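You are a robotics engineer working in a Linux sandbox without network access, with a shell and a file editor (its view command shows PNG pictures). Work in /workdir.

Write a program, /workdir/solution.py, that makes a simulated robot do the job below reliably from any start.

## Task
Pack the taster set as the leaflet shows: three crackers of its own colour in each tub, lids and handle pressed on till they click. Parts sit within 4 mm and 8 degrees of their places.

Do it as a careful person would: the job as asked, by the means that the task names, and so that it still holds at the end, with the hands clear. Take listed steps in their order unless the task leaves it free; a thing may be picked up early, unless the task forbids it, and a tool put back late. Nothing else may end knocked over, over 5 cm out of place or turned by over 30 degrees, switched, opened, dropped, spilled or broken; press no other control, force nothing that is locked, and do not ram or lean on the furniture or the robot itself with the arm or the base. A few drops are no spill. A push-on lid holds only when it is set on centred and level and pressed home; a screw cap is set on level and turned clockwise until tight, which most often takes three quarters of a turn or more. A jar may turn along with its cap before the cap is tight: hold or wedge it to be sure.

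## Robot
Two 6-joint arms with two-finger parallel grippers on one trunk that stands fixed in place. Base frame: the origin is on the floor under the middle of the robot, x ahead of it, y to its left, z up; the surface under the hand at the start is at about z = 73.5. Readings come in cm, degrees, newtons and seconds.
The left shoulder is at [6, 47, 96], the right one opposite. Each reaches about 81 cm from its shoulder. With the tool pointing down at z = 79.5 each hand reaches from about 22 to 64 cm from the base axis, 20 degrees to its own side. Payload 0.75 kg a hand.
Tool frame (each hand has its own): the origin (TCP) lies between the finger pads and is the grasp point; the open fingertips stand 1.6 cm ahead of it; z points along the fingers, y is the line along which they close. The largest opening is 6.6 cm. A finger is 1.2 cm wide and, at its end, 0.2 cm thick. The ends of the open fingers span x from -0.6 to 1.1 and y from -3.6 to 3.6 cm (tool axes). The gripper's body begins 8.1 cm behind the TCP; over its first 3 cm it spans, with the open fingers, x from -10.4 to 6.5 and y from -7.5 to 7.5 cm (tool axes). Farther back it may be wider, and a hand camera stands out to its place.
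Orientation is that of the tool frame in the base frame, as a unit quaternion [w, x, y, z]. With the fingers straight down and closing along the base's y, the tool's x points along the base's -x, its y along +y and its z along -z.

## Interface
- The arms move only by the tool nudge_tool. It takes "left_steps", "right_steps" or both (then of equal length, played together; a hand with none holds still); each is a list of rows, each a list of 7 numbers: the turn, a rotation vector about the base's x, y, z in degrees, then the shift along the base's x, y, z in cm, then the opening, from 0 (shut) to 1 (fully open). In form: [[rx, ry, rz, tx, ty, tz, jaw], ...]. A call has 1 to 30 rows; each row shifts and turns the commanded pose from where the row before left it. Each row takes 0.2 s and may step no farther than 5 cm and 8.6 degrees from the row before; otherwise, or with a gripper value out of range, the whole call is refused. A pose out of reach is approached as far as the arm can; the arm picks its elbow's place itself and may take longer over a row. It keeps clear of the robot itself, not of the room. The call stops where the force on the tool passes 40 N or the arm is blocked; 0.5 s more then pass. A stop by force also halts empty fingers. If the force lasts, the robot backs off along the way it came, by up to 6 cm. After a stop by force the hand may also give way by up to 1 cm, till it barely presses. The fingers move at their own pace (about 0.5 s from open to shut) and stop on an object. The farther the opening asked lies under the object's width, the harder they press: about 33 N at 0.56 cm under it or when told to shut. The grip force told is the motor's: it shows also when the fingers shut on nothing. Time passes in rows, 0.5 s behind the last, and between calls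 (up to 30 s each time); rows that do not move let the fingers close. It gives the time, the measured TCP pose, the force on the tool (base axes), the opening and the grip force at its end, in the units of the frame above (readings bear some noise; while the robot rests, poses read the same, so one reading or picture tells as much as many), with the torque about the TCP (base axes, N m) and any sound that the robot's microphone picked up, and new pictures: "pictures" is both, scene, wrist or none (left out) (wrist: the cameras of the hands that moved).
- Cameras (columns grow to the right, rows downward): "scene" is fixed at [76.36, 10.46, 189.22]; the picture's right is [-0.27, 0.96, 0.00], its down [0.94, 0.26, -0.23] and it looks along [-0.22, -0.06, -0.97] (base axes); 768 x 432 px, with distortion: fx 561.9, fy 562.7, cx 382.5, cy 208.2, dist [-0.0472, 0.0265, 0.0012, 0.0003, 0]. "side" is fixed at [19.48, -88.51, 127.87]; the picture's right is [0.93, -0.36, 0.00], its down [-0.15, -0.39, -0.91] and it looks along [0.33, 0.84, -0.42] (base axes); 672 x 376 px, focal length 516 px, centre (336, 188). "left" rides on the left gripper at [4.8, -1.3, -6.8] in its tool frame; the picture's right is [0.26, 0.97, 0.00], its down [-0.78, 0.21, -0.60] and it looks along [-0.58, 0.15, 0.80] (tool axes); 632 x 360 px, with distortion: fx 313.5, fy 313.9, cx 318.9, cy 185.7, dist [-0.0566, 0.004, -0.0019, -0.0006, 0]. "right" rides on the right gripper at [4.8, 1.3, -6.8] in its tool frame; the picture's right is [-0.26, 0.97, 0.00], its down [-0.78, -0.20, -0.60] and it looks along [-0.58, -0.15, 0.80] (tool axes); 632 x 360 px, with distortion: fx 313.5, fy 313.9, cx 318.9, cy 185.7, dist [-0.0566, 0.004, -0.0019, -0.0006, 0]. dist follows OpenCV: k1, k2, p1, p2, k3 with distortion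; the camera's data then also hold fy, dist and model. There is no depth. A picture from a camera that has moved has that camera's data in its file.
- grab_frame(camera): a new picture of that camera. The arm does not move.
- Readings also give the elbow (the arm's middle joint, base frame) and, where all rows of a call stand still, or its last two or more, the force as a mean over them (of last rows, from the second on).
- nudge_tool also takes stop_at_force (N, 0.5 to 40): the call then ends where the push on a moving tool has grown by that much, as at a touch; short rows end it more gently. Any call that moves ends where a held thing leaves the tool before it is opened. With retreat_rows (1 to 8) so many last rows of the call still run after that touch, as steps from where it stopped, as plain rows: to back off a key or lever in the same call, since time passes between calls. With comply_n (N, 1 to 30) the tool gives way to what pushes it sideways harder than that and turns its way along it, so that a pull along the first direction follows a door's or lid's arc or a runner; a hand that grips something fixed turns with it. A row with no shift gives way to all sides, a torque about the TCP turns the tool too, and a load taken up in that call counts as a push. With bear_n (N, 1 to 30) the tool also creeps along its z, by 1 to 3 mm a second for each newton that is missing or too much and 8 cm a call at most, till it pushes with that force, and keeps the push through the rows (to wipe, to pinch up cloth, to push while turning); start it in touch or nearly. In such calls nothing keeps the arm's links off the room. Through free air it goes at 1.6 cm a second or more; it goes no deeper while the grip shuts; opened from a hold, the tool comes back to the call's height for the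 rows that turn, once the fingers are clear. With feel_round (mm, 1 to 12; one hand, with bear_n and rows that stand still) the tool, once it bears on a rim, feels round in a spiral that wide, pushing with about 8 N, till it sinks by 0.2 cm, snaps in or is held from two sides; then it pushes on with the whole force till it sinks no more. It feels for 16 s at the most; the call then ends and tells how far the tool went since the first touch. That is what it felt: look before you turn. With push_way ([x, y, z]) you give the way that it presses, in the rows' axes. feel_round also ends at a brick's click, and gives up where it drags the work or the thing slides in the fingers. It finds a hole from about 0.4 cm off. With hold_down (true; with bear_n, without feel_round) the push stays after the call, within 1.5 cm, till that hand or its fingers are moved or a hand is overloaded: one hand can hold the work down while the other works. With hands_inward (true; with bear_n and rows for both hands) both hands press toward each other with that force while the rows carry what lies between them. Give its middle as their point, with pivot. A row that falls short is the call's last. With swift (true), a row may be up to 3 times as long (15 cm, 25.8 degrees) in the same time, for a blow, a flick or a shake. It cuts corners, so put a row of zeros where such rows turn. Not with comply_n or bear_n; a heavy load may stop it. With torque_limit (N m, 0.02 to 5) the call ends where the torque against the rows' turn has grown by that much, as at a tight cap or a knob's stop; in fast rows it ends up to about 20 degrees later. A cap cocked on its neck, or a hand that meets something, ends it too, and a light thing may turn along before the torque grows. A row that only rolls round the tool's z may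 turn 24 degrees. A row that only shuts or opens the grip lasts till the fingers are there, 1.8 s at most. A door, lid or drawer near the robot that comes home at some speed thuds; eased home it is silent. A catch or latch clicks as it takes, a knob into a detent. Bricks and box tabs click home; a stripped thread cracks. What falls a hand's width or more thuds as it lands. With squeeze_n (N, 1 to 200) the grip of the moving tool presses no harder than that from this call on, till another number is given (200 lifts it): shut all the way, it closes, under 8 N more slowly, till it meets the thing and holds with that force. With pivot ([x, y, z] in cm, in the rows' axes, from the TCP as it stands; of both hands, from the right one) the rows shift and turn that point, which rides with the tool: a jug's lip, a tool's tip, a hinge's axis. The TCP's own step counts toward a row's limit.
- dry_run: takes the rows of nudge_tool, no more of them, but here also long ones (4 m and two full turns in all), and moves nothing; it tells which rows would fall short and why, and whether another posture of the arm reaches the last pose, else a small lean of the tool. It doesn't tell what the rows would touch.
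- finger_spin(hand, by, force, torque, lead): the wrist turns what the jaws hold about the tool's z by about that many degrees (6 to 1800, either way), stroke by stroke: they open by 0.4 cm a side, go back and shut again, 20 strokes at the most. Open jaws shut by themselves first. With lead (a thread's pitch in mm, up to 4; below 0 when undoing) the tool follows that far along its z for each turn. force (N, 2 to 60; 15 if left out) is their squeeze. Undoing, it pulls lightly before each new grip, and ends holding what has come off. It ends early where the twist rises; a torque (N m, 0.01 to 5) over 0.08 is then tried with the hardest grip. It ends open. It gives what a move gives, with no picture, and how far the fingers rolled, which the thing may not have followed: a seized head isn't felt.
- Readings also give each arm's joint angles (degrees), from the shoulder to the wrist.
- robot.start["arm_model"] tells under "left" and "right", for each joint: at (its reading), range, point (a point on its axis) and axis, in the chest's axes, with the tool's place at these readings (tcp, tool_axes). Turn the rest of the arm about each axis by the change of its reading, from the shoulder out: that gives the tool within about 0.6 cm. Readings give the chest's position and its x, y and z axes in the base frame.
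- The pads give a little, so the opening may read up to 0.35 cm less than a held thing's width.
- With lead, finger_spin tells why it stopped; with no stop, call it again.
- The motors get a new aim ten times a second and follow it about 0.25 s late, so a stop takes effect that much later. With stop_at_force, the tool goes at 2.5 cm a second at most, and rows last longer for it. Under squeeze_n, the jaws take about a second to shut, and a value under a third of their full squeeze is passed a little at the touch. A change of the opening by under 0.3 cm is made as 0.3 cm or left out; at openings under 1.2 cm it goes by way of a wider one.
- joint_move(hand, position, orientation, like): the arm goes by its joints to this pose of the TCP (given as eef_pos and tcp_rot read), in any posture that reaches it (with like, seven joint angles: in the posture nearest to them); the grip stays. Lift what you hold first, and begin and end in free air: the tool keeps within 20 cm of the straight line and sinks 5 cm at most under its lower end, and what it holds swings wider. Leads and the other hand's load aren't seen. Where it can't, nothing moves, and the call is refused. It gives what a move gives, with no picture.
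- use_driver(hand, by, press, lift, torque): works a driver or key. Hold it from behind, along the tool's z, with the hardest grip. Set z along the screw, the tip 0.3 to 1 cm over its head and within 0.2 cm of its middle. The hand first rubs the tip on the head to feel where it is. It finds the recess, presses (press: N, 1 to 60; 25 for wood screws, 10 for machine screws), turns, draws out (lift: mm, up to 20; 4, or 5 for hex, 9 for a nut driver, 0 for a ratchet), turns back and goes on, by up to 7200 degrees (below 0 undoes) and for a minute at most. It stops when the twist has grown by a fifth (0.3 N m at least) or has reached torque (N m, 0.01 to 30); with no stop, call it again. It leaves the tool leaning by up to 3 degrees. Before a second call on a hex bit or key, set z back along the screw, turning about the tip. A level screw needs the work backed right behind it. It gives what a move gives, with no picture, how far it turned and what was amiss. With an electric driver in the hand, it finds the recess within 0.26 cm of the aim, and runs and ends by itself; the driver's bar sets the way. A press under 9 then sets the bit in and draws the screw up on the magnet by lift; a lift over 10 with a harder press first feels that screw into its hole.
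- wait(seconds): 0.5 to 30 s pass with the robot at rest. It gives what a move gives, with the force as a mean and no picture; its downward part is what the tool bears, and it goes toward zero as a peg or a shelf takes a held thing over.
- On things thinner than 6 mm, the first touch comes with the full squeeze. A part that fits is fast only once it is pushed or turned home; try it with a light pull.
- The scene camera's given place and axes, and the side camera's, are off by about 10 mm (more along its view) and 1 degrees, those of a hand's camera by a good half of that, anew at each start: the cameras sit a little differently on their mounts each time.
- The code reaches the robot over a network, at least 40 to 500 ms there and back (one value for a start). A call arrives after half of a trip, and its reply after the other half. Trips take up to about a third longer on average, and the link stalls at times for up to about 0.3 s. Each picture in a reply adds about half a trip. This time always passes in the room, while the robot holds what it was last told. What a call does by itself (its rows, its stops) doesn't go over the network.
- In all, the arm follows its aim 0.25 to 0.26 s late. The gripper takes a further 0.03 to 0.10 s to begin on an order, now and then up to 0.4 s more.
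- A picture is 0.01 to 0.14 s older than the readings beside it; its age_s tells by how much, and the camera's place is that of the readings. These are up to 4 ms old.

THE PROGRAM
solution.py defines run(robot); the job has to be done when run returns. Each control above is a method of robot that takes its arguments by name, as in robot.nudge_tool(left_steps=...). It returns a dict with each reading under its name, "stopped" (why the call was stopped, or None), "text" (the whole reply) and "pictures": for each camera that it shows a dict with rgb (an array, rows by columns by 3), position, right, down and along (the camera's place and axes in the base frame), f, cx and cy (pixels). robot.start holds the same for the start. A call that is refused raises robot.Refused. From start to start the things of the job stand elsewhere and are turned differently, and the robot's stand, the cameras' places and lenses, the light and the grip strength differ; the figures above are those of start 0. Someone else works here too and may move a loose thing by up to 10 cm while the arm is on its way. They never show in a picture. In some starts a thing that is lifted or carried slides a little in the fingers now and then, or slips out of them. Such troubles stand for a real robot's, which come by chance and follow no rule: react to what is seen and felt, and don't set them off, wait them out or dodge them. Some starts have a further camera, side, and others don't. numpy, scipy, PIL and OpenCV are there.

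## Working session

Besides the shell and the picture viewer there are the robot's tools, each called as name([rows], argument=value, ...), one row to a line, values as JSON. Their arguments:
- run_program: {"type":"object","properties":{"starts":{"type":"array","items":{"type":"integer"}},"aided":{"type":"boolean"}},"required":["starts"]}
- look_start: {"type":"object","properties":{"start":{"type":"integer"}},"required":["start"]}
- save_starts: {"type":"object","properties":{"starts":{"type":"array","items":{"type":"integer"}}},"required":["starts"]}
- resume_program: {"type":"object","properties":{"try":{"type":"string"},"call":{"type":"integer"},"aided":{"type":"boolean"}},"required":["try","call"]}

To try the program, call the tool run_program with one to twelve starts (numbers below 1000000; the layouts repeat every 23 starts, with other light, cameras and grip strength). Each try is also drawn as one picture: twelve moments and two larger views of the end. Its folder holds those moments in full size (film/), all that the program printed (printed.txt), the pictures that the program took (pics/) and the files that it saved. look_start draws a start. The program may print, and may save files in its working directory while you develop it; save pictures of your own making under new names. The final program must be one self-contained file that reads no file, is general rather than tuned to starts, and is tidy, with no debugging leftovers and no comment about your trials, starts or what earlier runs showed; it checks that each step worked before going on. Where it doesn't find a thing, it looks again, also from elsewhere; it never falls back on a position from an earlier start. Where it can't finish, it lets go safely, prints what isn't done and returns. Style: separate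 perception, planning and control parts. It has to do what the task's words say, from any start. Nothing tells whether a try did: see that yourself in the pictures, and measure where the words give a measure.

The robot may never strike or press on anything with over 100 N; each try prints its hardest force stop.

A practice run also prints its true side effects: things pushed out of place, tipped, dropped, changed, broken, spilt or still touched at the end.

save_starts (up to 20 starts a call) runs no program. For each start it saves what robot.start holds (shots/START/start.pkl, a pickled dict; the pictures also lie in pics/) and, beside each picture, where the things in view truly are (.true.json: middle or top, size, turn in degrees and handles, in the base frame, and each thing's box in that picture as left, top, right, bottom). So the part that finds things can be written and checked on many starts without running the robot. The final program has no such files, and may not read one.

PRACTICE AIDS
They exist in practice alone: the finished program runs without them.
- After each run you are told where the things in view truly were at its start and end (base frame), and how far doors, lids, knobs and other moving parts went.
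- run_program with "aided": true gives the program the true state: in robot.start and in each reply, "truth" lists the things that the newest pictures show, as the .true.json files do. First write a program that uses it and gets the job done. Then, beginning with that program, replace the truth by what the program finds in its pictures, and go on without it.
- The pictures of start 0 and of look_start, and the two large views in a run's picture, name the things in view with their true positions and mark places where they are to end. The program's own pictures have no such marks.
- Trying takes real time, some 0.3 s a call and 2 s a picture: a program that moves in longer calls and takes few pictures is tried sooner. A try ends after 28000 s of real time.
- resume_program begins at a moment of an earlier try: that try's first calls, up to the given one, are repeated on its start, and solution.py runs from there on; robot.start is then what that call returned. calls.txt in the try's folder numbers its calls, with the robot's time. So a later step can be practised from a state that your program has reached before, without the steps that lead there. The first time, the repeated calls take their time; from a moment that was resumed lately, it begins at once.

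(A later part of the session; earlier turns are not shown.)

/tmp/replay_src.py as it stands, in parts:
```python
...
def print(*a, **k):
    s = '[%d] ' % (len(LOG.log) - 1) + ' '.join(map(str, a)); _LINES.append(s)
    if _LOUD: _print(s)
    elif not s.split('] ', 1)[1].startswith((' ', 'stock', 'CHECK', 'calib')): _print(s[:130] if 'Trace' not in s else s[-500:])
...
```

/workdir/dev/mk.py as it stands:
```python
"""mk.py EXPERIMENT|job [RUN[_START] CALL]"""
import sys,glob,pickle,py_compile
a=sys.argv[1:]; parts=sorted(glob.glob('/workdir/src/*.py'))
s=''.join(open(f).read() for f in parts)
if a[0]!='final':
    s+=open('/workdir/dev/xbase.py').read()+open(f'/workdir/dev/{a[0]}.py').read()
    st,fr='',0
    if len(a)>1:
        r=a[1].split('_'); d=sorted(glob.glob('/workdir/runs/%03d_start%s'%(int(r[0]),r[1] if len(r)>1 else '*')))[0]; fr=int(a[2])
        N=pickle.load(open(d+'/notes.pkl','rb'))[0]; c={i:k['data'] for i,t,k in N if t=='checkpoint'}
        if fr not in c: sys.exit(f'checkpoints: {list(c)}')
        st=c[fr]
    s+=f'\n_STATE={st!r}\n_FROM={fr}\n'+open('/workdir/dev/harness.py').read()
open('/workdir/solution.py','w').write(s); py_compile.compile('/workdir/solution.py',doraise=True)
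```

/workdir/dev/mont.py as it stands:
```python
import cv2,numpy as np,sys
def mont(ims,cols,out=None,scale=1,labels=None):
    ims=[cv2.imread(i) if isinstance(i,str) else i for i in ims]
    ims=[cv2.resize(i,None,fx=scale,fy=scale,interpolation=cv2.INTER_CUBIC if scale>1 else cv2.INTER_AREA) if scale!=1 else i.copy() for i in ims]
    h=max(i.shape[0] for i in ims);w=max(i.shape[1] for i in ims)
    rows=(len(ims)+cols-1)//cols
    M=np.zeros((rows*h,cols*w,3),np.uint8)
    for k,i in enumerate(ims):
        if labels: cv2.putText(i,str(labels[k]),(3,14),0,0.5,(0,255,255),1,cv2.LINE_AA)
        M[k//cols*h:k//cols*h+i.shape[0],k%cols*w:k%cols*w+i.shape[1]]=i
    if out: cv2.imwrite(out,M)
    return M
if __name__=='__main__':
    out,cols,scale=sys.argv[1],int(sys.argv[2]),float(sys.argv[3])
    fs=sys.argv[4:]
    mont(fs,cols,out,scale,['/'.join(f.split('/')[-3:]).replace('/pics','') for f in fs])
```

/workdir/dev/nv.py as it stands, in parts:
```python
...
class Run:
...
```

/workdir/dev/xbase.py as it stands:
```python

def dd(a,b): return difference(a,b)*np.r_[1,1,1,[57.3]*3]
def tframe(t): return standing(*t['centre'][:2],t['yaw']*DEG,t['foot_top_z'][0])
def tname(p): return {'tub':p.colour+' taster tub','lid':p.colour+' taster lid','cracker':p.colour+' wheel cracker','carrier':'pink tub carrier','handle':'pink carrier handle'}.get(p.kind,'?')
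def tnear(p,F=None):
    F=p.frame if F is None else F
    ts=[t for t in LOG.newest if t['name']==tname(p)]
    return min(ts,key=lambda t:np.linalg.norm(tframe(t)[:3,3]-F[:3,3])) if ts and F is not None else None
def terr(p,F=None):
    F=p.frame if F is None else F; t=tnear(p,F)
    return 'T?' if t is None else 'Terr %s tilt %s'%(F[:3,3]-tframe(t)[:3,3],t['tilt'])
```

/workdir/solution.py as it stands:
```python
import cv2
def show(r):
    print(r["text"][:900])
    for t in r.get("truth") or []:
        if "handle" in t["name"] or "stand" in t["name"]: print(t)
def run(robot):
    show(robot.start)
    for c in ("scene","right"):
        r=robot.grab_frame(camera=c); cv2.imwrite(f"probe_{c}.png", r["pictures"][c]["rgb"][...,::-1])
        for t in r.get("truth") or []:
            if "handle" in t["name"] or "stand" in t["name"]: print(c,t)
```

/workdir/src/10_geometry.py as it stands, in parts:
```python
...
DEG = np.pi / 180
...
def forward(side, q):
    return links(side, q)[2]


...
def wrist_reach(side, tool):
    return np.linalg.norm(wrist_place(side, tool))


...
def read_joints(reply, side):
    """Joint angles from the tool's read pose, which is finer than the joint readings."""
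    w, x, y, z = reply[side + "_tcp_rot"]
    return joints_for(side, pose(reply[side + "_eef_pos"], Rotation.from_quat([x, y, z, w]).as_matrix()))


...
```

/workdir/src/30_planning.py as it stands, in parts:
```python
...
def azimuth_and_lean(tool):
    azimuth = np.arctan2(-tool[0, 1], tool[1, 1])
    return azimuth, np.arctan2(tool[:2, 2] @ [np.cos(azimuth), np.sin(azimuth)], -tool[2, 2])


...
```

resume_program(try="043_start819256", call=337, aided=true)

```text
start 819256: the program ran to its end; ended at 616 s after 2 calls; force stops 0; side effects: tt handle is still touched; picture: runs/044_start819256/film.png
truly, at the start (base frame, cm): pink tub carrier middle [45.0, 4.0, 74.7], turned 174.0 degrees; green taster tub middle [73.1, -25.9, 77.1], turned 51.0 degrees; green wheel cracker middle [43.5, 30.1, 74.7], turned -129.0 degrees; green wheel cracker middle [50.1, 18.9, 74.7], turned 143.0 degrees; green wheel cracker middle [53.9, 36.4, 74.7], turned -85.0 degrees; orange taster tub middle [49.0, -6.8, 77.1], turned 27.0 degrees; orange wheel cracker middle [44.7, 18.7, 74.7], turned -93.0 degrees; orange wheel cracker middle [48.6, 36.0, 74.7], turned 90.0 degrees; orange wheel cracker middle [55.0, 25.3, 74.7], turned 73.0 degrees; red taster tub middle [41.2, -19.0, 77.1], turned 3.0 degrees; red wheel cracker middle [43.0, 35.1, 74.7], turned 87.0 degrees; red wheel cracker middle [49.5, 25.0, 74.7], turned -11.0 degrees; red wheel cracker middle [54.3, 30.6, 74.7], turned 176.0 degrees; green taster lid middle [41.9, -33.0, 74.1], turned -125.0 degrees; orange taster lid middle [49.6, -16.3, 74.1], turned 154.0 degrees; red taster lid middle [54.4, -30.7, 74.1], turned 67.0 degrees
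truly, at the end (base frame, cm): pink tub carrier middle [28.3, 2.8, 74.7], turned 90.0 degrees; green taster tub middle [28.4, -4.3, 77.8], turned 167.0 degrees; green wheel cracker middle [27.7, -3.7, 76.0], turned -144.0 degrees; green wheel cracker middle [29.0, -5.0, 76.1], turned 167.0 degrees; green wheel cracker middle [28.9, -4.0, 78.1], turned -126.0 degrees; orange taster tub middle [28.4, 2.8, 77.8], turned 50.0 degrees; orange wheel cracker middle [28.4, 3.2, 78.7], turned -118.0 degrees; orange wheel cracker middle [28.8, 2.8, 77.1], turned 145.0 degrees; orange wheel cracker middle [28.1, 2.8, 75.4], turned 66.0 degrees; red taster tub middle [28.4, 10.1, 77.8], turned 30.0 degrees; red wheel cracker middle [29.2, 9.8, 78.5], turned 66.0 degrees; red wheel cracker middle [28.5, 9.6, 75.4], turned -58.0 degrees; red wheel cracker middle [27.8, 10.2, 77.1], turned 144.0 degrees; green taster lid middle [28.4, -4.3, 81.2], turned -85.0 degrees; orange taster lid middle [28.4, 2.8, 81.2], turned -174.0 degrees; red taster lid middle [28.4, 10.1, 81.2], turned 125.0 degrees
clock: 615.4
left_eef_pos: [27.32, 36.23, 103.22]
left_tcp_rot: [-0.021, 0.233, 0.972, -0.011]
left_force: [1.7, -1.0, 0.4]
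left_mean force: [0.94, -0.86, -0.09]
left_wrist_torque: [-0.01, -0.01, 0.03]
left_gripper_width: 6.58
left_grasp_force: 0.0
left_joint angles: [25.4, -21.0, 0.0, 116.7, 1.7, 86.5, -1.8]
left_elbow: [1.32, 49.19, 126.11]
right_eef_pos: [65.04, -12.62, 79.33]
right_tcp_rot: [0.331, -0.205, 0.917, 0.087]
right_force: [-8.5, -5.8, 3.2]
right_mean force: [-8.5, -4.63, 3.38]
right_wrist_torque: [-0.25, 0.15, 0.01]
right_gripper_width: 0.84
right_grasp_force: 33.0
right_joint angles: [30.9, 56.8, 0.0, 58.6, -5.5, 24.8, 9.9]
right_elbow: [30.29, -32.41, 107.49]
right joints allow a turn about the tool's z of: [160.0, -180.0]
chest position: [0.0, -0.0, 95.99]
chest axes: [[1.0, 0.0, 0.0], [0.0, 1.0, 0.0], [0.0, 0.0, 1.0]]
```

resume_program(try="043_start819256", call=338, aided=true)

```text
start 819256: the program ran to its end; ended at 618 s after 2 calls; force stops 0; side effects: none; picture: runs/045_start819256/film.png
truly, at the start (base frame, cm): pink tub carrier middle [45.0, 4.0, 74.7], turned 174.0 degrees; green taster tub middle [73.1, -25.9, 77.1], turned 51.0 degrees; green wheel cracker middle [43.5, 30.1, 74.7], turned -129.0 degrees; green wheel cracker middle [50.1, 18.9, 74.7], turned 143.0 degrees; green wheel cracker middle [53.9, 36.4, 74.7], turned -85.0 degrees; orange taster tub middle [49.0, -6.8, 77.1], turned 27.0 degrees; orange wheel cracker middle [44.7, 18.7, 74.7], turned -93.0 degrees; orange wheel cracker middle [48.6, 36.0, 74.7], turned 90.0 degrees; orange wheel cracker middle [55.0, 25.3, 74.7], turned 73.0 degrees; red taster tub middle [41.2, -19.0, 77.1], turned 3.0 degrees; red wheel cracker middle [43.0, 35.1, 74.7], turned 87.0 degrees; red wheel cracker middle [49.5, 25.0, 74.7], turned -11.0 degrees; red wheel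 cracker middle [54.3, 30.6, 74.7], turned 176.0 degrees; green taster lid middle [41.9, -33.0, 74.1], turned -125.0 degrees; orange taster lid middle [49.6, -16.3, 74.1], turned 154.0 degrees; red taster lid middle [54.4, -30.7, 74.1], turned 67.0 degrees
truly, at the end (base frame, cm): pink tub carrier middle [28.3, 2.8, 74.7], turned 90.0 degrees; green taster tub middle [28.4, -4.3, 77.8], turned 167.0 degrees; green wheel cracker middle [27.7, -3.7, 76.0], turned -144.0 degrees; green wheel cracker middle [29.0, -5.0, 76.1], turned 167.0 degrees; green wheel cracker middle [28.9, -4.0, 78.1], turned -126.0 degrees; orange taster tub middle [28.4, 2.8, 77.8], turned 50.0 degrees; red taster tub middle [28.4, 10.1, 77.8], turned 30.0 degrees; red wheel cracker middle [28.5, 9.6, 75.4], turned -58.0 degrees; red wheel cracker middle [27.8, 10.2, 77.1], turned 144.0 degrees; green taster lid middle [28.4, -4.3, 81.2], turned -85.0 degrees; orange taster lid middle [28.4, 2.8, 81.2], turned -174.0 degrees; red taster lid middle [28.4, 10.1, 81.2], turned 125.0 degrees; pink carrier handle middle [65.2, 3.0, 74.4], turned -93.0 degrees; handle rest middle [65.8, -0.8, 74.5], turned -93.0 degrees; taster set leaflet middle [82.0, 6.4, 86.8], turned -91.0 degrees; white wheel cracker middle [55.3, 19.6, 74.7], turned 70.0 degrees
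clock: 618.3
left_eef_pos: [27.32, 36.23, 103.23]
left_tcp_rot: [-0.021, 0.233, 0.972, -0.011]
left_force: [1.6, -0.9, 0.4]
left_wrist_torque: [-0.03, -0.03, 0.02]
left_gripper_width: 6.58
left_grasp_force: 0.1
left_joint angles: [25.4, -21.0, 0.0, 116.7, 1.7, 86.5, -1.8]
left_elbow: [1.31, 49.21, 126.11]
right_eef_pos: [64.96, -12.71, 83.3]
right_tcp_rot: [0.327, -0.206, 0.918, 0.085]
right_force: [2.3, 0.2, -1.2]
right_wrist_torque: [0.16, -0.15, -0.02]
right_gripper_width: 0.0
right_grasp_force: 24.1
right_joint angles: [30.9, 52.8, 0.0, 58.1, -4.7, 29.8, 8.8]
right_elbow: [29.6, -32.9, 109.39]
right joints allow a turn about the tool's z of: [160.0, -180.0]
chest position: [0.0, -0.0, 95.99]
chest axes: [[1.0, 0.0, 0.0], [0.0, 1.0, 0.0], [0.0, 0.0, 1.0]]
stopped in row 9 (right hand): the held thing left the tool; the commanded pose is now the measured one
{'name': 'pink carrier handle', 'centre': [65.2, 3.0, 74.4], 'size': [24.9, 1.6, 11.9], 'yaw': -93.0, 'tilt': 90, 'foot_top_z': [73.2, 75.6]}
{'name': 'handle rest', 'centre': [65.8, -0.8, 74.5], 'size': [27.0, 5.0, 2.0], 'yaw': -93.0, 'tilt': 0, 'foot_top_z': [73.5, 75.5]}
scene {'name': 'pink carrier handle', 'centre': [65.2, 3.0, 74.4], 'size': [24.9, 1.6, 11.9], 'yaw': -93.0, 'tilt': 90, 'foot_top_z': [73.2, 75.6]}
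scene {'name': 'handle rest', 'centre': [65.8, -0.8, 74.5], 'size': [27.0, 5.0, 2.0], 'yaw': -93.0, 'tilt': 0, 'foot_top_z': [73.5, 75.5]}
right {'name': 'pink carrier handle', 'centre': [65.2, 3.0, 74.4], 'size': [24.9, 1.6, 11.9], 'yaw': -93.0, 'tilt': 90, 'foot_top_z': [73.2, 75.6]}
right {'name': 'handle rest', 'centre': [65.8, -0.8, 74.5], 'size': [27.0, 5.0, 2.0], 'yaw': -93.0, 'tilt': 0, 'foot_top_z': [73.5, 75.5]}
```

```bash
cd /workdir; cp final_042.py solution.py; python dev/mont.py /tmp/m.png 2 0.85 runs/044_start819256/probe_right.png runs/044_start819256/probe_scene.png runs/045_start819256/probe_right.png runs/045_start819256/probe_scene.png; cat src/10_geometry.py | sed -n '1,140p'
```

```text
"""Packs the taster set: tubs into the carrier, crackers into the tubs, then lids and handle.

Lengths are in cm and angles in radians unless a name says otherwise.  Poses are 4 x 4 matrices.
The file has five parts: geometry, perception, planning, control and the job itself.
"""
import itertools
from collections import namedtuple
from functools import partial

import cv2
import numpy as np
from scipy.spatial.transform import Rotation

# ======================================================================================
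# Geometry: poses, the arms' kinematics and the sizes of the parts
# ======================================================================================

DEG = np.pi / 180
TABLE = 73.5
UP = np.array([0.0, 0.0, 1.0])
SIDES = ("left", "right")
OTHER = {"left": "right", "right": "left"}
OUTWARD = {"left": 1, "right": -1}


def unit(v):
    v = np.asarray(v, float)
    return v / (np.linalg.norm(v, axis=-1, keepdims=True) + 1e-12)


def wrap(angle):
    return (angle + np.pi) % (2 * np.pi) - np.pi


def turn(vector):
    """Rotation matrix of a rotation vector."""
    return cv2.Rodrigues(np.asarray(vector, float))[0]


def turn_vector(matrix):
    return Rotation.from_matrix(matrix[:3, :3]).as_rotvec()


def about_y(angle):
    c, s = np.cos(angle), np.sin(angle)
    return np.array([[c, 0, s], [0, 1, 0], [-s, 0, c]])


def about_z(angle):
    c, s = np.cos(angle), np.sin(angle)
    return np.array([[c, -s, 0], [s, c, 0], [0, 0, 1]])


def pose(place=(0, 0, 0), axes=None):
    out = np.eye(4)
    out[:3, 3] = place
    if axes is not None:
        out[:3, :3] = axes
    return out


def inverse(frame):
    return pose(-frame[:3, :3].T @ frame[:3, 3], frame[:3, :3].T)


def apply(frame, points):
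    return np.asarray(points, float) @ frame[:3, :3].T + frame[:3, 3]


def shifted(frame, shift):
    return pose(frame[:3, 3] + shift, frame[:3, :3])


def raised(frame, height):
    return shifted(frame, UP * height)


def nudged(frame, step):
    """The frame shifted by step[:3] and turned about its origin by step[3:], in outer axes."""
    return pose(frame[:3, 3] + step[:3], turn(step[3:]) @ frame[:3, :3])


def difference(frame, other):
    """The step that takes `other` to `frame`."""
    return np.r_[frame[:3, 3] - other[:3, 3], turn_vector(frame[:3, :3] @ other[:3, :3].T)]


def strides(start, goal, length, angle):
    """Evenly spaced poses on the straight way to the goal, no farther apart than a length and an angle."""
    step = difference(goal, start)
    count = int(max(1, np.ceil(np.linalg.norm(step[:3]) / length), np.ceil(np.linalg.norm(step[3:]) / angle)))
    return [nudged(start, step * (k + 1) / count) for k in range(count)]


def heading(frame):
    return np.arctan2(frame[1, 0], frame[0, 0])


def tilt(frame):
    return np.arccos(np.clip(frame[2, 2], -1, 1))


def standing(x, y, yaw=0.0, z=TABLE):
    return pose((x, y, z), about_z(yaw))


def righted(frame):
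    """The frame turned about its origin, the shortest way, till it stands upright."""
    return nudged(frame, np.r_[0, 0, 0, unit(np.cross(frame[:3, 2], UP)) * tilt(frame)])


def gap(a, b):
    """Distance between two frames as seen from above."""
    return np.linalg.norm(a[:2, 3] - b[:2, 3])


SHOULDER = {"left": np.array([6.0, 47.0, 96.0]), "right": np.array([6.0, -47.0, 96.0])}
UPPER_ARM = np.array([5.955, 0.0, 30.0])
FOREARM = 30.0
WRIST_TO_TCP = 19.96
TOOL_DOWN = np.diag([-1.0, 1.0, -1.0])


def links(side, q):
    """Joint axes, a point on each, and the tool's pose, for six joint angles."""
    upper = about_z(q[0]) @ about_y(q[1])
    fore = upper @ about_y(q[2])
    rolled = fore @ about_z(q[3])
    hand = rolled @ about_y(q[4]) @ about_z(q[5])
    elbow = SHOULDER[side] + upper @ UPPER_ARM
    wrist = elbow + fore[:, 2] * FOREARM
    axes = np.array([UP, upper[:, 1], upper[:, 1], fore[:, 2], rolled[:, 1], hand[:, 2]])
    points = np.array([SHOULDER[side], SHOULDER[side], elbow, wrist, wrist, wrist])
    return axes, points, pose(wrist + hand[:, 2] * WRIST_TO_TCP, hand)


def forward(side, q):
    return links(side, q)[2]
```

View /tmp/m.png

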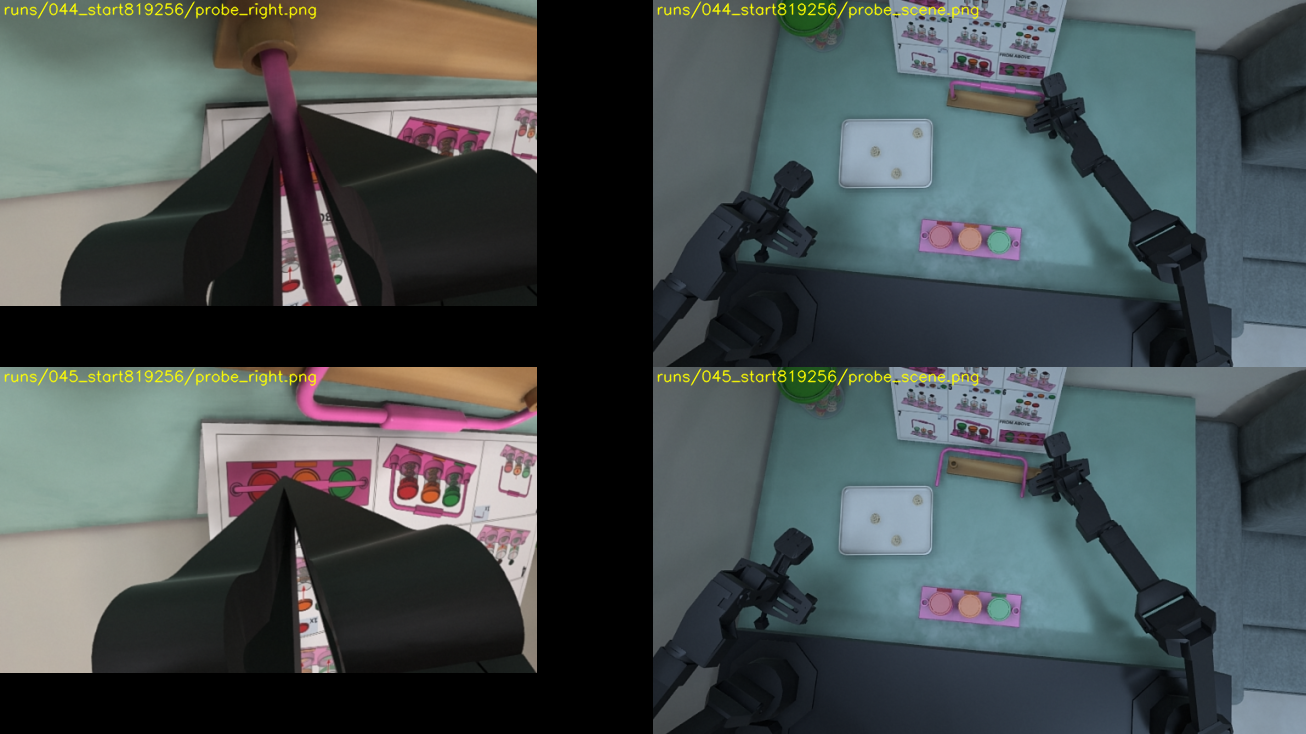

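```bash
cd /workdir; ls runs/043_start814191/pics | grep png | tr '\n' ' ' | sed 's/.png//g; s/_left/L/g; s/_right/R/g' | tail -c 600; echo; python dev/mk.py job
```

```text
161L 165L 170L 175L 176L 178L 183L 186L 192L 193L 195L 199L 205L 210L 211L 214L 218L 224L 230L 231L 233L 239L 243L 248L 249L 252L 257L 261L 267L 268L 270L 274L 280L 285L 287R 289R 290R 292R 297R 298R 299R 300R 310L 311L 312L 313L 315R 316R 317R 318R 319R 320R 323L 325R 326R 328R 332R 339R 343R 353R 356R 360R 363R 367R 374R 377R 381R 382R 383R 386R 388R 398L 399L 400L 401L 403R 404R 405R 406R 407R 408R 410L 412R 414R 416R 420R 421R 422R 425R 427R 437L 438L 439L 440L 442R 443R 444R 445R 446R 447R 449L 452R 453R 455R 459R 460R 464R 468R 473L 474L 475L 476L 478R 479R 480R 481R 482R 483R 485L 487R 
```

run_program(starts=[814191,821282], aided=true)

```text
start 814191: the program ran to its end; ended at 711 s after 382 calls; force stops 0; side effects: none; picture: runs/046_start814191/film.png
truly, at the start (base frame, cm): pink tub carrier middle [54.8, -1.3, 74.7], turned -89.0 degrees; green taster tub middle [70.9, -30.9, 77.1], turned 28.0 degrees; green wheel cracker middle [53.1, 38.5, 74.7], turned -138.0 degrees; green wheel cracker middle [57.9, 26.5, 74.7], turned 134.0 degrees; green wheel cracker middle [64.3, 43.2, 74.7], turned -94.0 degrees; orange taster tub middle [66.5, -19.9, 77.1], turned 37.0 degrees; orange wheel cracker middle [52.5, 27.0, 74.7], turned -102.0 degrees; orange wheel cracker middle [59.0, 43.5, 74.7], turned 81.0 degrees; orange wheel cracker middle [63.7, 32.0, 74.7], turned 64.0 degrees; red taster tub middle [57.8, -21.8, 77.1], turned -107.0 degrees; red wheel cracker middle [53.3, 43.6, 74.7], turned 78.0 degrees; red wheel cracker middle [58.2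, 32.5, 74.7], turned -20.0 degrees; red wheel cracker middle [63.9, 37.3, 74.7], turned 167.0 degrees; green taster lid middle [51.6, -30.9, 74.1], turned 21.0 degrees; orange taster lid middle [43.2, -0.9, 74.1], turned 32.0 degrees; red taster lid middle [44.8, -20.5, 74.1], turned -32.0 degrees
truly, at the end (base frame, cm): pink tub carrier middle [30.0, 5.2, 74.7], turned -91.0 degrees; green taster tub middle [30.0, 12.5, 77.8], turned 90.0 degrees; green wheel cracker middle [30.5, 12.6, 75.4], turned -154.0 degrees; green wheel cracker middle [29.0, 12.5, 77.3], turned 87.0 degrees; green wheel cracker middle [30.8, 12.7, 77.6], turned -106.0 degrees; orange taster tub middle [30.1, 5.1, 77.8], turned 90.0 degrees; orange wheel cracker middle [29.8, 4.7, 75.4], turned -109.0 degrees; orange wheel cracker middle [29.5, 4.5, 78.5], turned 49.0 degrees; orange wheel cracker middle [30.6, 5.5, 77.1], turned 21.0 degrees; red taster tub middle [29.9, -1.9, 77.8], turned -72.0 degrees; red wheel cracker middle [30.2, -2.4, 75.4], turned -3.0 degrees; red wheel cracker middle [29.7, -1.4, 77.1], turned 132.0 degrees; red wheel cracker middle [30.2, -2.8, 78.5], turned 110.0 degrees; green taster lid middle [30.0, 12.5, 81.2], turned 93.0 degrees; orange taster lid middle [30.1, 5.1, 81.2], turned 80.0 degrees; red taster lid middle [29.9, -1.9, 81.2], turned -5.0 degrees
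[253] Packing the green lid: a pose is out of the right hand's reach.
[382] The taster set is packed.
[382] real s 687 cpu 34

start 821282: the program ran to its end; ended at 821 s after 391 calls; force stops 0; side effects: none; picture: runs/046_start821282/film.png
truly, at the start (base frame, cm): pink tub carrier middle [55.7, 1.2, 74.7], turned -95.0 degrees; green taster tub middle [40.8, -5.8, 77.1], turned 173.0 degrees; green wheel cracker middle [52.1, 39.0, 74.7], turned -135.0 degrees; green wheel cracker middle [57.5, 27.3, 74.7], turned 138.0 degrees; green wheel cracker middle [63.0, 44.3, 74.7], turned -90.0 degrees; orange taster tub middle [35.3, -22.4, 77.1], turned 68.0 degrees; orange wheel cracker middle [52.2, 27.5, 74.7], turned -98.0 degrees; orange wheel cracker middle [57.7, 44.4, 74.7], turned 84.0 degrees; orange wheel cracker middle [63.1, 33.1, 74.7], turned 68.0 degrees; red taster tub middle [46.2, -35.9, 77.1], turned -53.0 degrees; red wheel cracker middle [52.0, 44.1, 74.7], turned 81.0 degrees; red wheel cracker middle [57.5, 33.3, 74.7], turned -17.0 degrees; red wheel cracker middle [62.9, 38.4, 74.7], turned 170.0 degrees; green taster lid middle [44.7, -24.0, 74.1], turned 26.0 degrees; orange taster lid middle [52.8, -45.6, 74.1], turned -12.0 degrees; red taster lid middle [60.3, -23.5, 74.1], turned 34.0 degrees
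truly, at the end (base frame, cm): pink tub carrier middle [30.9, 3.1, 74.7], turned -90.0 degrees; green taster tub middle [30.9, 10.3, 77.8], turned -171.0 degrees; green wheel cracker middle [31.1, 9.8, 78.0], turned 150.0 degrees; green wheel cracker middle [31.5, 9.6, 76.0], turned -2.0 degrees; green wheel cracker middle [30.4, 11.2, 76.0], turned -144.0 degrees; orange taster tub middle [30.9, 3.0, 77.8], turned 90.0 degrees; orange wheel cracker middle [31.7, 2.9, 78.3], turned -129.0 degrees; orange wheel cracker middle [30.3, 3.8, 77.1], turned 37.0 degrees; orange wheel cracker middle [31.2, 2.4, 75.8], turned 6.0 degrees; red taster tub middle [31.0, -4.1, 77.8], turned -12.0 degrees; red wheel cracker middle [30.8, -5.1, 77.3], turned -12.0 degrees; red wheel cracker middle [31.1, -3.2, 77.6], turned 41.0 degrees; red wheel cracker middle [31.1, -3.6, 75.4], turned 145.0 degrees; green taster lid middle [30.9, 10.3, 81.2], turned 98.0 degrees; orange taster lid middle [30.9, 3.0, 81.2], turned 50.0 degrees; red taster lid middle [31.0, -4.1, 81.2], turned 71.0 degrees
[26] !! MOVED pink tub carrier [55.7, 1.2, 74.7] -95.0 [56.1, 6.5, 74.7] -95.0 0
[26] Packing the green tub: the carrier is not where it was.
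[391] The taster set is packed.
[391] real s 764 cpu 37
```

```bash
cd /workdir; grep -n "" runs/046_start814191/dbg.txt | sed -n '/CHECKPOINT green lid/,/CHECKPOINT pink handle/p' | cut -d: -f2- | cut -c1-170 | head -75; P=runs/043_start814191/pics; python dev/mont.py /tmp/m.png 4 0.5 $P/{290,292,297,298,299,300,381,382,383,386,420,421,422,425,455,459,460,464,468}_right.png $P/485_left.png
```

```text
[244] CHECKPOINT green lid
[244]   plan right cost 2.6 lean 24 az -24>-0
[246]   find green lid [-0.24 -0.04  0.36] (108 0.99) Terr [1.02 0.8  0.48] tilt 0
[248]   find green lid [ 0.04  0.01 -0.02] (106 0.97) Terr [1.06 0.81 0.46] tilt 0
[251]   grip 5.7 14.1 at [-0.07  0.08  0.1  -0.17 -0.03  0.14]
[252]   held [-0.15  0.    0.12  0.17 -1.47 -0.07] (85 0.99) Terr [-0.14 -0.87 -2.44] tilt 8
[252]   seated green tub [ 0.07 -0.11 -0.    0.06 -0.01 -0.  ] False (6 0.07) Terr [ 0.81  0.48 -0.  ] tilt 0
[253] Packing the green lid: a pose is out of the right hand's reach.
[254]   held [ 0.01  0.01 -0.01 -0.2   0.01  0.08] (82 0.90) Terr [0.72 0.81 0.86] tilt 12
[259]   let go green lid [ 51.44 -29.88  73.86] F [-7.7, -3.5, 12.3] w 5.7
[278]   carrier [-0.06  0.16 -0.15 -0.28 -0.03 -0.05] (149 0.99) Terr [ 0.74  0.56 -0.15] tilt 0
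[278]   on tub green lid None (40 0.42) Terr [0.7 0.6 0. ] tilt 0
[278]   on tub green lid None (53 0.49) Terr [0.7 0.6 0. ] tilt 0
[278]   seated green tub [-0.04 -0.02 -0.02  0.2  -0.19  0.  ] True (171 0.99) Terr [ 0.72  0.57 -0.02] tilt 0
[278]   on tub orange lid None (32 0.32) Terr [0.83 0.85 0.19] tilt 0
[278]   on tub orange lid None (37 0.37) Terr [0.83 0.85 0.19] tilt 0
[278]   seated orange tub [-0.07 -0.05 -0.02  0.2  -0.19  0.  ] True (173 0.98) Terr [ 0.77  0.51 -0.02] tilt 0
[278]   on tub red lid None (25 0.25) Terr [ 1.21  0.73 -0.02] tilt 0
[278]   on tub red lid None (30 0.33) Terr [ 1.21  0.73 -0.02] tilt 0
[278]   seated red tub [ 0.03 -0.11  0.    0.19 -0.26  0.  ] True (175 0.99) Terr [0.86 0.52 0.  ] tilt 0
[278] stock green lid ([51.3, -29.9], 0.9); orange lid ([44.0, -0.2], 1.1); red lid ([45.9, -19.8], 1.3) stand (array([68.8,  2.8]), 92)
[278]   IN [('gtu', [0.0, -0.1, 4.3], 0), ('gcr', [0.0, 0.5, 1.9], 0), ('gcr', [-0.1, -1.1, 3.8], 90), ('gcr', [-0.1, 0.8, 4.1], 90)]
[278] CHECKPOINT orange lid
[278]   plan right cost 0.5 lean 16 az -12>-0
[279]   find orange lid [-0.08 -0.14  0.3 ] (113 1.00) Terr [0.73 0.58 0.24] tilt 0
[281]   find orange lid [ 0.01 -0.   -0.03] (113 0.99) Terr [0.74 0.58 0.21] tilt 0
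[284]   grip 5.68 13.6 at [-0.09 -0.14 -0.2  -0.12  0.18 -0.13]
[285]   held [ 0.03  0.01  0.09  0.14 -1.1  -0.04] (82 0.94) Terr [0.63 0.55 0.13] tilt 3
[285]   seated orange tub [-0.15 -0.03 -0.07 -0.3  -0.51  0.  ] True (108 0.98) Terr [ 0.7   0.53 -0.07] tilt 0
[289]   held [ 0.01 -0.   -0.03  0.12  0.31 -0.03] (87 0.98) Terr [0.65 0.51 0.01] tilt 0
[291]      press [ 0.01 -0.15  0.07] [-2.4, -4.5, 8.7] 
[291]      press [-0.01 -0.12  0.07] [-2.4, -4.2, -0.6] 
[291]   let go orange lid [30.52  5.63 80.65] F [-2.4, -4.2, -0.6] w 5.66
[293]   on tub orange lid [-0.07 -0.12  0.14 -0.05 -0.11 -0.  ] (105 0.95) Terr [ 0.56  0.45 -0.01] tilt 0
[300]      press [-0.07  0.11  0.18] [-1.3, 0.3, 12.4] 
[300]      press [-0.02  0.09  0.05] [-0.5, 0.1, 17.5] snap
[300]      press [0.01 0.03 0.09] [3.5, -5.2, 3.9] 
[301]   IN [('otu', [0.1, -0.1, 4.3], 0), ('ocr', [0.3, -0.5, 1.9], 0), ('ocr', [0.4, -0.9, 5.0], 46), ('ocr', [-0.1, 0.5, 3.6], 5), ('oli', [0.1, -0.1, 7.7], 0)]
[301] CHECKPOINT red lid
[301]   plan right cost 0.0 lean 0 az -0>-0
[303]   find red lid [-0.2  -0.01  0.27] (110 0.96) Terr [0.93 0.7  0.35] tilt 0
[305]   find red lid [0.03 0.   0.01] (110 0.96) Terr [0.95 0.7  0.36] tilt 0
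[308]   grip 5.7 15.3 at [ 0.01 -0.03  0.1   0.08 -0.08 -0.22]
[309]   held [ 0.01  0.    0.07  0.46 -0.83  0.  ] (84 0.92) Terr [0.68 0.54 0.09] tilt 1
[309]   seated red tub [-0.12 -0.06 -0.03 -0.19 -0.24  0.  ] True (99 0.98) Terr [ 0.7   0.57 -0.03] tilt 0
[313]   held [ 0.01  0.01 -0.03 -0.4   0.08 -0.  ] (77 0.84) Terr [0.71 0.54 0.02] tilt 1
[315]      press [ 0.06 -0.13  0.12] [-3.1, -6.4, 8.3] 
[315]      press [ 0.05 -0.11  0.12] [2.6, 4.6, 1.3] 
[315]   let go red lid [30.61 -1.63 80.74] F [2.6, 4.6, 1.3] w 5.7
[317]   on tub red lid [-0.05 -0.1   0.19  0.62 -0.03  0.  ] (99 0.94) Terr [0.73 0.49 0.08] tilt 0
[322]      press [ 0.   -0.13  0.12] [0.5, 0.4, 13.3] 
[322]      press [ 0.07 -0.12 -0.01] [-0.9, 0.8, 19.3] snap
[322]      press [ 0.04 -0.03 -0.02] [1.6, 3.0, 1.2] 
[323]   IN [('rtu', [-0.1, 0.0, 4.3], 0), ('rcr', [0.4, 0.4, 1.9], 180), ('rcr', [-0.6, -0.2, 3.6], 174), ('rcr', [0.8, 0.3, 5.0], 45), ('rli', [-0.1, 0.0, 7.7], 0)]
[323] CHECKPOINT green lid
[323]   plan right cost 2.7 lean 24 az 36>-0
[324]   find green lid [0.04 0.   0.05] (108 0.99) Terr [1.07 0.68 0.46] tilt 0
[326]   find green lid [-0.01 -0.    0.02] (110 0.99) Terr [1.06 0.68 0.48] tilt 0
[329]   grip 5.7 13.4 at [-0.12 -0.09  0.04 -0.22  0.14 -0.44]
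[330]   held [-0.03  0.    0.11  0.5  -0.45 -0.22] (85 0.99) Terr [-0.11 -0.8  -2.34] tilt 7
[330]   seated green tub [ 0.17  0.02 -0.    0.09  0.03 -0.  ] False (7 0.07) Terr [ 0.93  0.61 -0.  ] tilt 0
[331]   held [-0.01 -0.01  0.03 -0.31 -0.47  0.13] (85 0.99) Terr [0.64 0.64 0.78] tilt 12
[331]   seated green tub [ 0.04  0.08 -0.08 -0.26 -0.65  0.  ] True (116 1.00) Terr [ 0.8   0.67 -0.08] tilt 0
[334]   held [ 0.01  0.01 -0.02  0.82  2.3  -0.33] (77 0.86) Terr [ 0.55  0.5  -0.08] tilt 2
[336]      press [-0.1  -0.11 -0.03] [-5.7, -14.0, 6.9] 
[336]      press [-0.13 -0.1   0.01] [1.8, 4.6, -1.0] 
[336]   let go green lid [30.58 12.99 80.56] F [1.8, 4.6, -1.0] w 5.7
[338]   on tub green lid [-0.11 -0.1   0.   -0.43 -0.66 -0.  ] (101 0.93) Terr [ 0.61  0.51 -0.15] tilt 0
[344]      press [-0.11 -0.02  0.15] [-1.1, 2.1, 15.8] 
[344]      press [-0.11 -0.02  0.05] [-2.2, 3.7, 20.2] snap
[344]      press [-0.11 -0.07  0.08] [1.8, -1.2, 2.7] 
[345]   IN [('gtu', [-0.1, -0.1, 4.3], 0), ('gcr', [-0.2, 0.4, 1.9], 0), ('gcr', [-0.1, -1.1, 3.8], 89), ('gcr', [-0.3, 0.7, 4.1], 90), ('gli', [-0.1, -0.1, 7.7], 0)]
[345] CHECKPOINT pink handle
```

View /tmp/m.png

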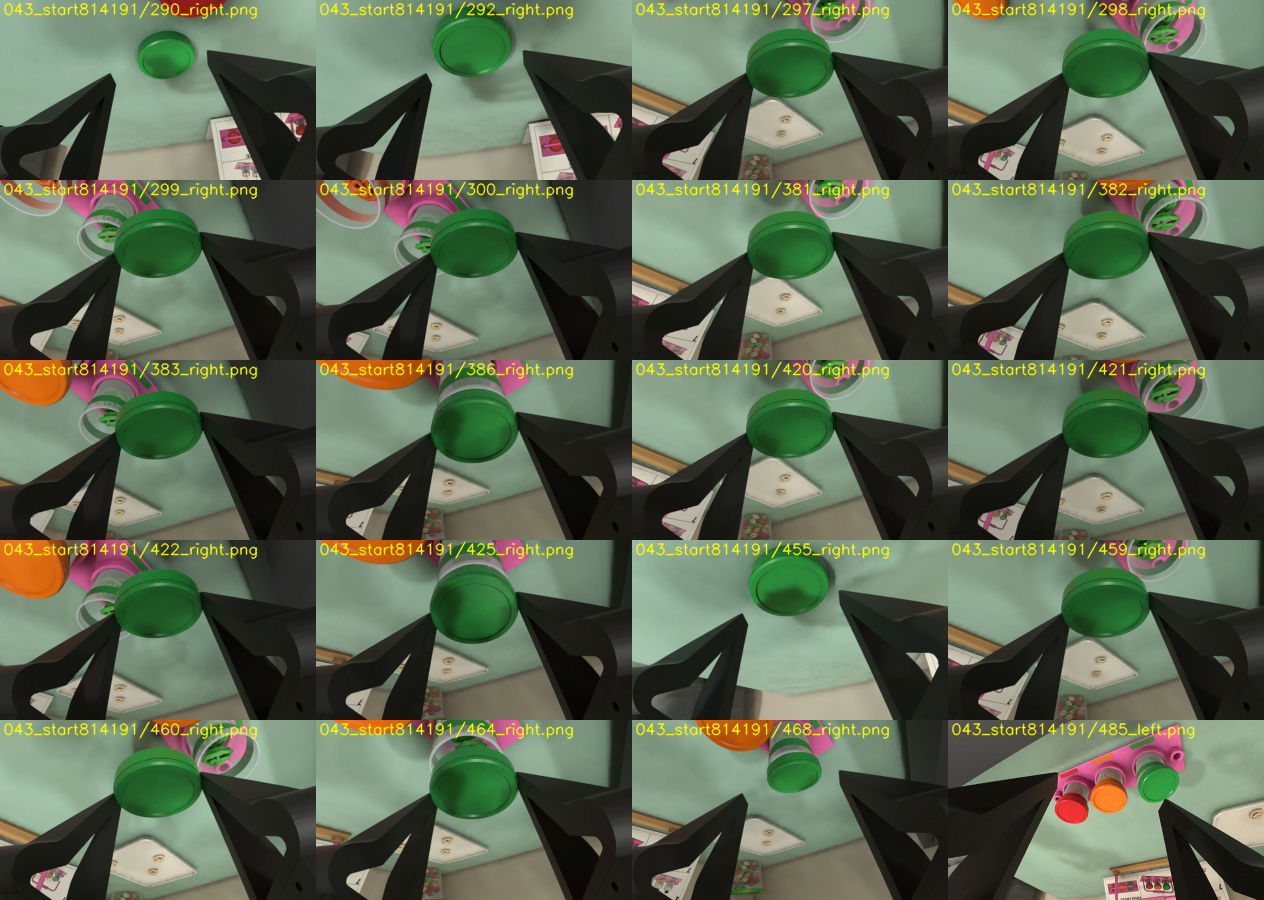

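```bash
cd /workdir; cat > dev/y1.py <<'E'
from nv import *
R=Run('46_814191')
for i in (251,252,253,254,329,330,331,332,333,334):
    n,k,r=R.L[i]
    q=read_joints(r,'right'); T=forward('right',q)
    print(i,len(k['right_steps']),r['clock'],r['stopped'],r['right_eef_pos'],'reach %.1f'%wrist_reach('right',T),'lean %.1f'%(azimuth_and_lean(T)[1]/DEG),np.round(q/DEG),[p['age_s'] for p in r['pictures'].values()],r['right_force'])
    print('   ',[l for l in r['text'].split('\n') if ':' not in l[:26] or 'reach' in l][:4])
    if i in(252,330,253): print(np.array(k['right_steps'])[-8:,:6])
E
python dev/y1.py; sed -n '140,260p' src/10_geometry.py
```

```text
251 2 461.0 None [51.65, -30.86, 75.52] reach 42.0 lean 22.9 [ 25.  36. 104. -33.  25.  57.] [] [0.0, -0.2, 3.8]
    ["right joints allow a turn about the tool's z of: [120.0, -230.0]"]
252 26 466.9 None [34.52, 8.59, 84.48] reach 60.5 lean 7.1 [64. 69. 15. -2. 89. -2.] [0.017] [4.2, 10.1, -2.8]
    ["right joints allow a turn about the tool's z of: [170.0, -170.0]"]
[[-0.21  0.15  1.32 -0.6   0.72  0.22]
 [-0.22  0.14  1.29 -0.64  0.71  0.22]
 [-0.22  0.14  1.29 -0.64  0.7   0.22]
 [-0.22  0.14  1.3  -0.64  0.7   0.22]
 [-0.22  0.14  1.19 -0.68  0.68  0.22]
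 [-0.22  0.14  1.2  -0.69  0.68  0.21]
 [-0.22  0.14  1.2  -0.7   0.66  0.21]
 [ 0.    0.    0.    0.    0.    0.  ]]
253 7 467.9 None [34.49, 8.58, 84.18] reach 60.5 lean 7.0 [64. 69. 17. -2. 88. -2.] [0.048] [4.9, 11.7, -4.5]
    ['right hand out of reach, approached as far as the arm can: row 1 (row 1: joint 2 at its end (1 is at the shoulder); short by 0.6 cm and 1.0 degrees)', "right joints allow a turn about the tool's z of: [170.0, -170.0]"]
[[-1.25  0.8  -0.22 -0.22 -0.32 -0.7 ]
 [ 0.    0.    0.    0.    0.    0.  ]
 [ 1.79 -0.97  0.03  0.63  0.07  2.  ]
 [ 1.18 -0.67 -0.    0.56  0.02  1.05]
 [ 0.    0.    0.    0.    0.    0.  ]
 [-1.35  0.69  0.05 -0.01 -0.03 -2.61]
 [ 0.    0.    0.    0.    0.    0.  ]]
254 1 468.7 None [34.49, 8.57, 84.18] reach 60.5 lean 7.0 [64. 68. 17. -2. 88. -2.] [0.019] [7.1, 13.8, -4.3]
    ["right joints allow a turn about the tool's z of: [170.0, -170.0]"]
329 2 603.0 None [49.59, -30.34, 75.32] reach 41.8 lean 20.9 [ 14.  36. 104.  33.  30. -71.] [] [-6.6, -1.7, 6.3]
    ["right joints allow a turn about the tool's z of: [240.0, -100.0]"]
330 26 608.8 None [34.65, 8.71, 85.74] reach 60.5 lean 8.1 [64. 67. 16. -3. 88. -2.] [0.016] [-4.3, -8.5, 1.6]
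    ["right joints allow a turn about the tool's z of: [170.0, -170.0]"]
[[-0.2   0.02  0.11 -0.57  0.74  0.22]
 [-0.19  0.03  0.09 -0.62  0.72  0.22]
 [-0.19  0.03  0.09 -0.62  0.72  0.22]
 [-0.19  0.03  0.08 -0.62  0.72  0.22]
 [-0.18  0.05 -0.03 -0.66  0.7   0.22]
 [-0.18  0.05 -0.03 -0.66  0.7   0.22]
 [-0.18  0.05 -0.04 -0.68  0.67  0.21]
 [ 0.    0.    0.    0.    0.    0.  ]]
331 2 609.9 None [35.56, 8.33, 85.28] reach 60.5 lean 8.1 [63. 68. 15. -2. 88. -3.] [0.037] [2.8, 4.2, 0.0]
    ["right joints allow a turn about the tool's z of: [170.0, -170.0]"]
332 8 612.2 None [30.54, 11.47, 85.87] reach 57.1 lean 20.4 [68. 51. 50. -3. 59.  2.] [] [-7.1, -16.8, -0.7]
    ["right joints allow a turn about the tool's z of: [170.0, -170.0]"]
333 5 613.8 None [30.65, 11.55, 83.13] reach 57.0 lean 20.1 [68. 53. 51. -3. 56.  2.] [] [0.9, 2.8, 3.8]
    ["right joints allow a turn about the tool's z of: [170.0, -170.0]"]
334 1 614.6 None [30.64, 11.54, 83.1] reach 57.0 lean 20.1 [68. 53. 51. -3. 56.  2.] [0.018] [1.1, 1.9, 3.7]
    ["right joints allow a turn about the tool's z of: [170.0, -170.0]"]

def wrist_place(side, tool):
    """The middle of the wrist, from the shoulder."""
    return tool[:3, 3] - tool[:3, 2] * WRIST_TO_TCP - SHOULDER[side]


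def wrist_reach(side, tool):
    return np.linalg.norm(wrist_place(side, tool))


def joints_for(side, tool):
    """Joint angles (elbow up) for a tool pose; a pose too far away gives the stretched arm."""
    wrist = wrist_place(side, tool)
    upper, crook = np.linalg.norm(UPPER_ARM), np.arctan2(UPPER_ARM[0], UPPER_ARM[2])
    bend = np.arccos(np.clip((wrist @ wrist - upper ** 2 - FOREARM ** 2) / (2 * upper * FOREARM), -1, 1))
    waist = np.arctan2(wrist[1], wrist[0])
    shoulder = (np.arctan2(np.hypot(*wrist[:2]), wrist[2]) - crook
                - np.arctan2(FOREARM * np.sin(bend), upper + FOREARM * np.cos(bend)))
    m = (about_z(waist) @ about_y(shoulder + bend + crook)).T @ tool[:3, :3]
    return np.array([waist, shoulder, bend + crook, np.arctan2(m[1, 2], m[0, 2]),
                     np.arccos(np.clip(m[2, 2], -1, 1)), np.arctan2(m[2, 1], -m[2, 0])])


def gravity_torques(side, q):
    """What the arm's own weight asks of each joint, in N m."""
    axes, points, tool = links(side, q)
    shoulder, elbow, wrist = points[1:4]
    masses = ((0.79, 0.3 * shoulder + 0.7 * elbow, 2), (0.32, 0.65 * elbow + 0.35 * wrist, 3),
              (0.41, 0.15 * elbow + 0.85 * wrist, 4), (0.11, wrist + tool[:3, 2] * 4.7, 5),
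              (0.75, wrist + tool[:3, :3] @ [-1.5, 0, 10], 6))
    torques = np.zeros(6)
    for mass, centre, count in masses:
        lever = centre - points[:count]
        torques[:count] += 0.0981 * mass * (lever[:, 0] * axes[:count, 1] - lever[:, 1] * axes[:count, 0])
    return torques


JOINT_STIFFNESS = np.array([300.0, 300.0, 280.0, 45.0, 55.0, 45.0])
JOINT_SAG = np.array([0, 0.125, 0.125, 0.45, 0.3, 0]) * DEG
JOINT_FRICTION = np.array([0.05, 0.19, 0.16, 0.16, 0.21, 0.13]) * DEG
FRICTION_GROWTH = 0.064 * DEG


def command_for(side, q, ways):
    """The pose to command so that joints going these ways (-1 to 1) get to `q` despite weight and friction."""
    torques = gravity_torques(side, q)
    return forward(side, q - JOINT_SAG * torques + ways * (JOINT_FRICTION + FRICTION_GROWTH * np.abs(torques)))


def give(side, tool, point, force):
    """The step by which the soft joints let the tool yield to a force at a point."""
    axes, points, _ = links(side, joints_for(side, tool))
    angles = np.cross(axes, point - points) @ force / 100 / JOINT_STIFFNESS
    return angles @ np.c_[np.cross(axes, tool[:3, 3] - points), axes]


class ArmModel:
    """Links an arm's readings to where its hand and camera really are."""

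    def __init__(self, side):
        self.side = side
        self.offsets = np.zeros(6)
        self.flex = np.zeros(6)
        self.mount = np.eye(4)

    def true_pose(self, q):
        return forward(self.side, q + self.offsets + self.flex * gravity_torques(self.side, q))

    def readings_for(self, tool):
        q = joints_for(self.side, tool) - self.offsets
        return q - self.flex * gravity_torques(self.side, q)


def read_joints(reply, side):
    """Joint angles from the tool's read pose, which is finer than the joint readings."""
    w, x, y, z = reply[side + "_tcp_rot"]
    return joints_for(side, pose(reply[side + "_eef_pos"], Rotation.from_quat([x, y, z, w]).as_matrix()))


COLOURS = ("green", "orange", "red")

# The carrier's frame lies on the table under its middle; x runs from the green socket to the red.
PLATE = (13.2, 4.16, 0.7)
SOCKET_X = {"green": -7.23, "orange": 0.0, "red": 7.23}
RING_OUTER, RING_INNER, RING_TOP = 2.896, 2.414, 2.4
DISC_RADIUS = 2.0
BOSS_X, BOSS_OUTER, BOSS_INNER, BOSS_TOP = 11.85, 1.034, 0.52, 2.44

# Tubs, lids and crackers have their frames in the middle of their undersides.
TUB_HEIGHT, TUB_RADIUS = 7.17, 2.57
TUB_RIM = (2.513, 7.19)
TUB_BAND = ((2.478, 4.97), (2.53, 6.12))
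LID_HEIGHT, LID_RADIUS, LID_GROOVE, LID_OVERLAP = 1.15, 2.85, 2.32, 0.75
CRACKER_HEIGHT, CRACKER_RADIUS = 1.65, 1.5
CRACKER_PROFILE = ((0.62, 0.05), (1.06, 0.25), (1.47, 0.75), (1.47, 0.85), (1.06, 1.35), (0.62, 1.55))
TRAY_FLOOR = TABLE + 0.4
LID_ON_TUB = pose(UP * (TUB_HEIGHT - LID_OVERLAP))
CRACKER_IN_MOUTH = pose(UP * (TUB_HEIGHT - 0.45))

# The handle's frame lies midway between the ends of its legs, with x along the bar.
HANDLE_HEIGHT, HANDLE_RADIUS, HANDLE_BEND = 11.3, 0.47, 2.25
HANDLE_GRIP, GRIP_CORNER = (4.2, 0.75, 0.64), 0.2
PEGS = np.array([[-BOSS_X, 0, 0], [BOSS_X, 0, 0]])
STAND = (13.47, 2.42, 0.8)
HANDLE_IN_STAND = 0.84

# Each thing's rough shape, as upright posts along its x axis: x, radius and height.
SHAPES = {"tub": [(0, TUB_RADIUS, TUB_HEIGHT)],
          "lid": [(0, LID_RADIUS, LID_HEIGHT)],
          "cracker": [(0, CRACKER_RADIUS, CRACKER_HEIGHT)],
          "carrier": [(x, 4.5, PLATE[2]) for x in np.linspace(-10, 10, 9)]
          + [(x, RING_OUTER, RING_TOP) for x in SOCKET_X.values()] + [(x, BOSS_OUTER, BOSS_TOP) for x in PEGS[:, 0]],
          "handle": [(x, 0.8, HANDLE_HEIGHT + HANDLE_GRIP[2]) for x in np.linspace(-BOSS_X, BOSS_X, 21)],
          "stand": [(x, 2.6, STAND[2]) for x in np.linspace(-12, 12, 11)] + [(x, 1.1, 1.9) for x in PEGS[:, 0]]}

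# A finger in tool axes: its end, and how its edges run per cm toward the wrist.
TIP_Z, TIP_FRONT, TIP_BACK, TIP_THICKNESS = 1.7, 0.87, -0.11, 0.228
PAD_X = (TIP_FRONT + TIP_BACK) / 2
OUTER_EDGE = np.array([0.204, 0.427, -1.0])
INNER_EDGE = np.array([-0.362, 0.1, -1.0])
FULL_OPENING = 6.6
```

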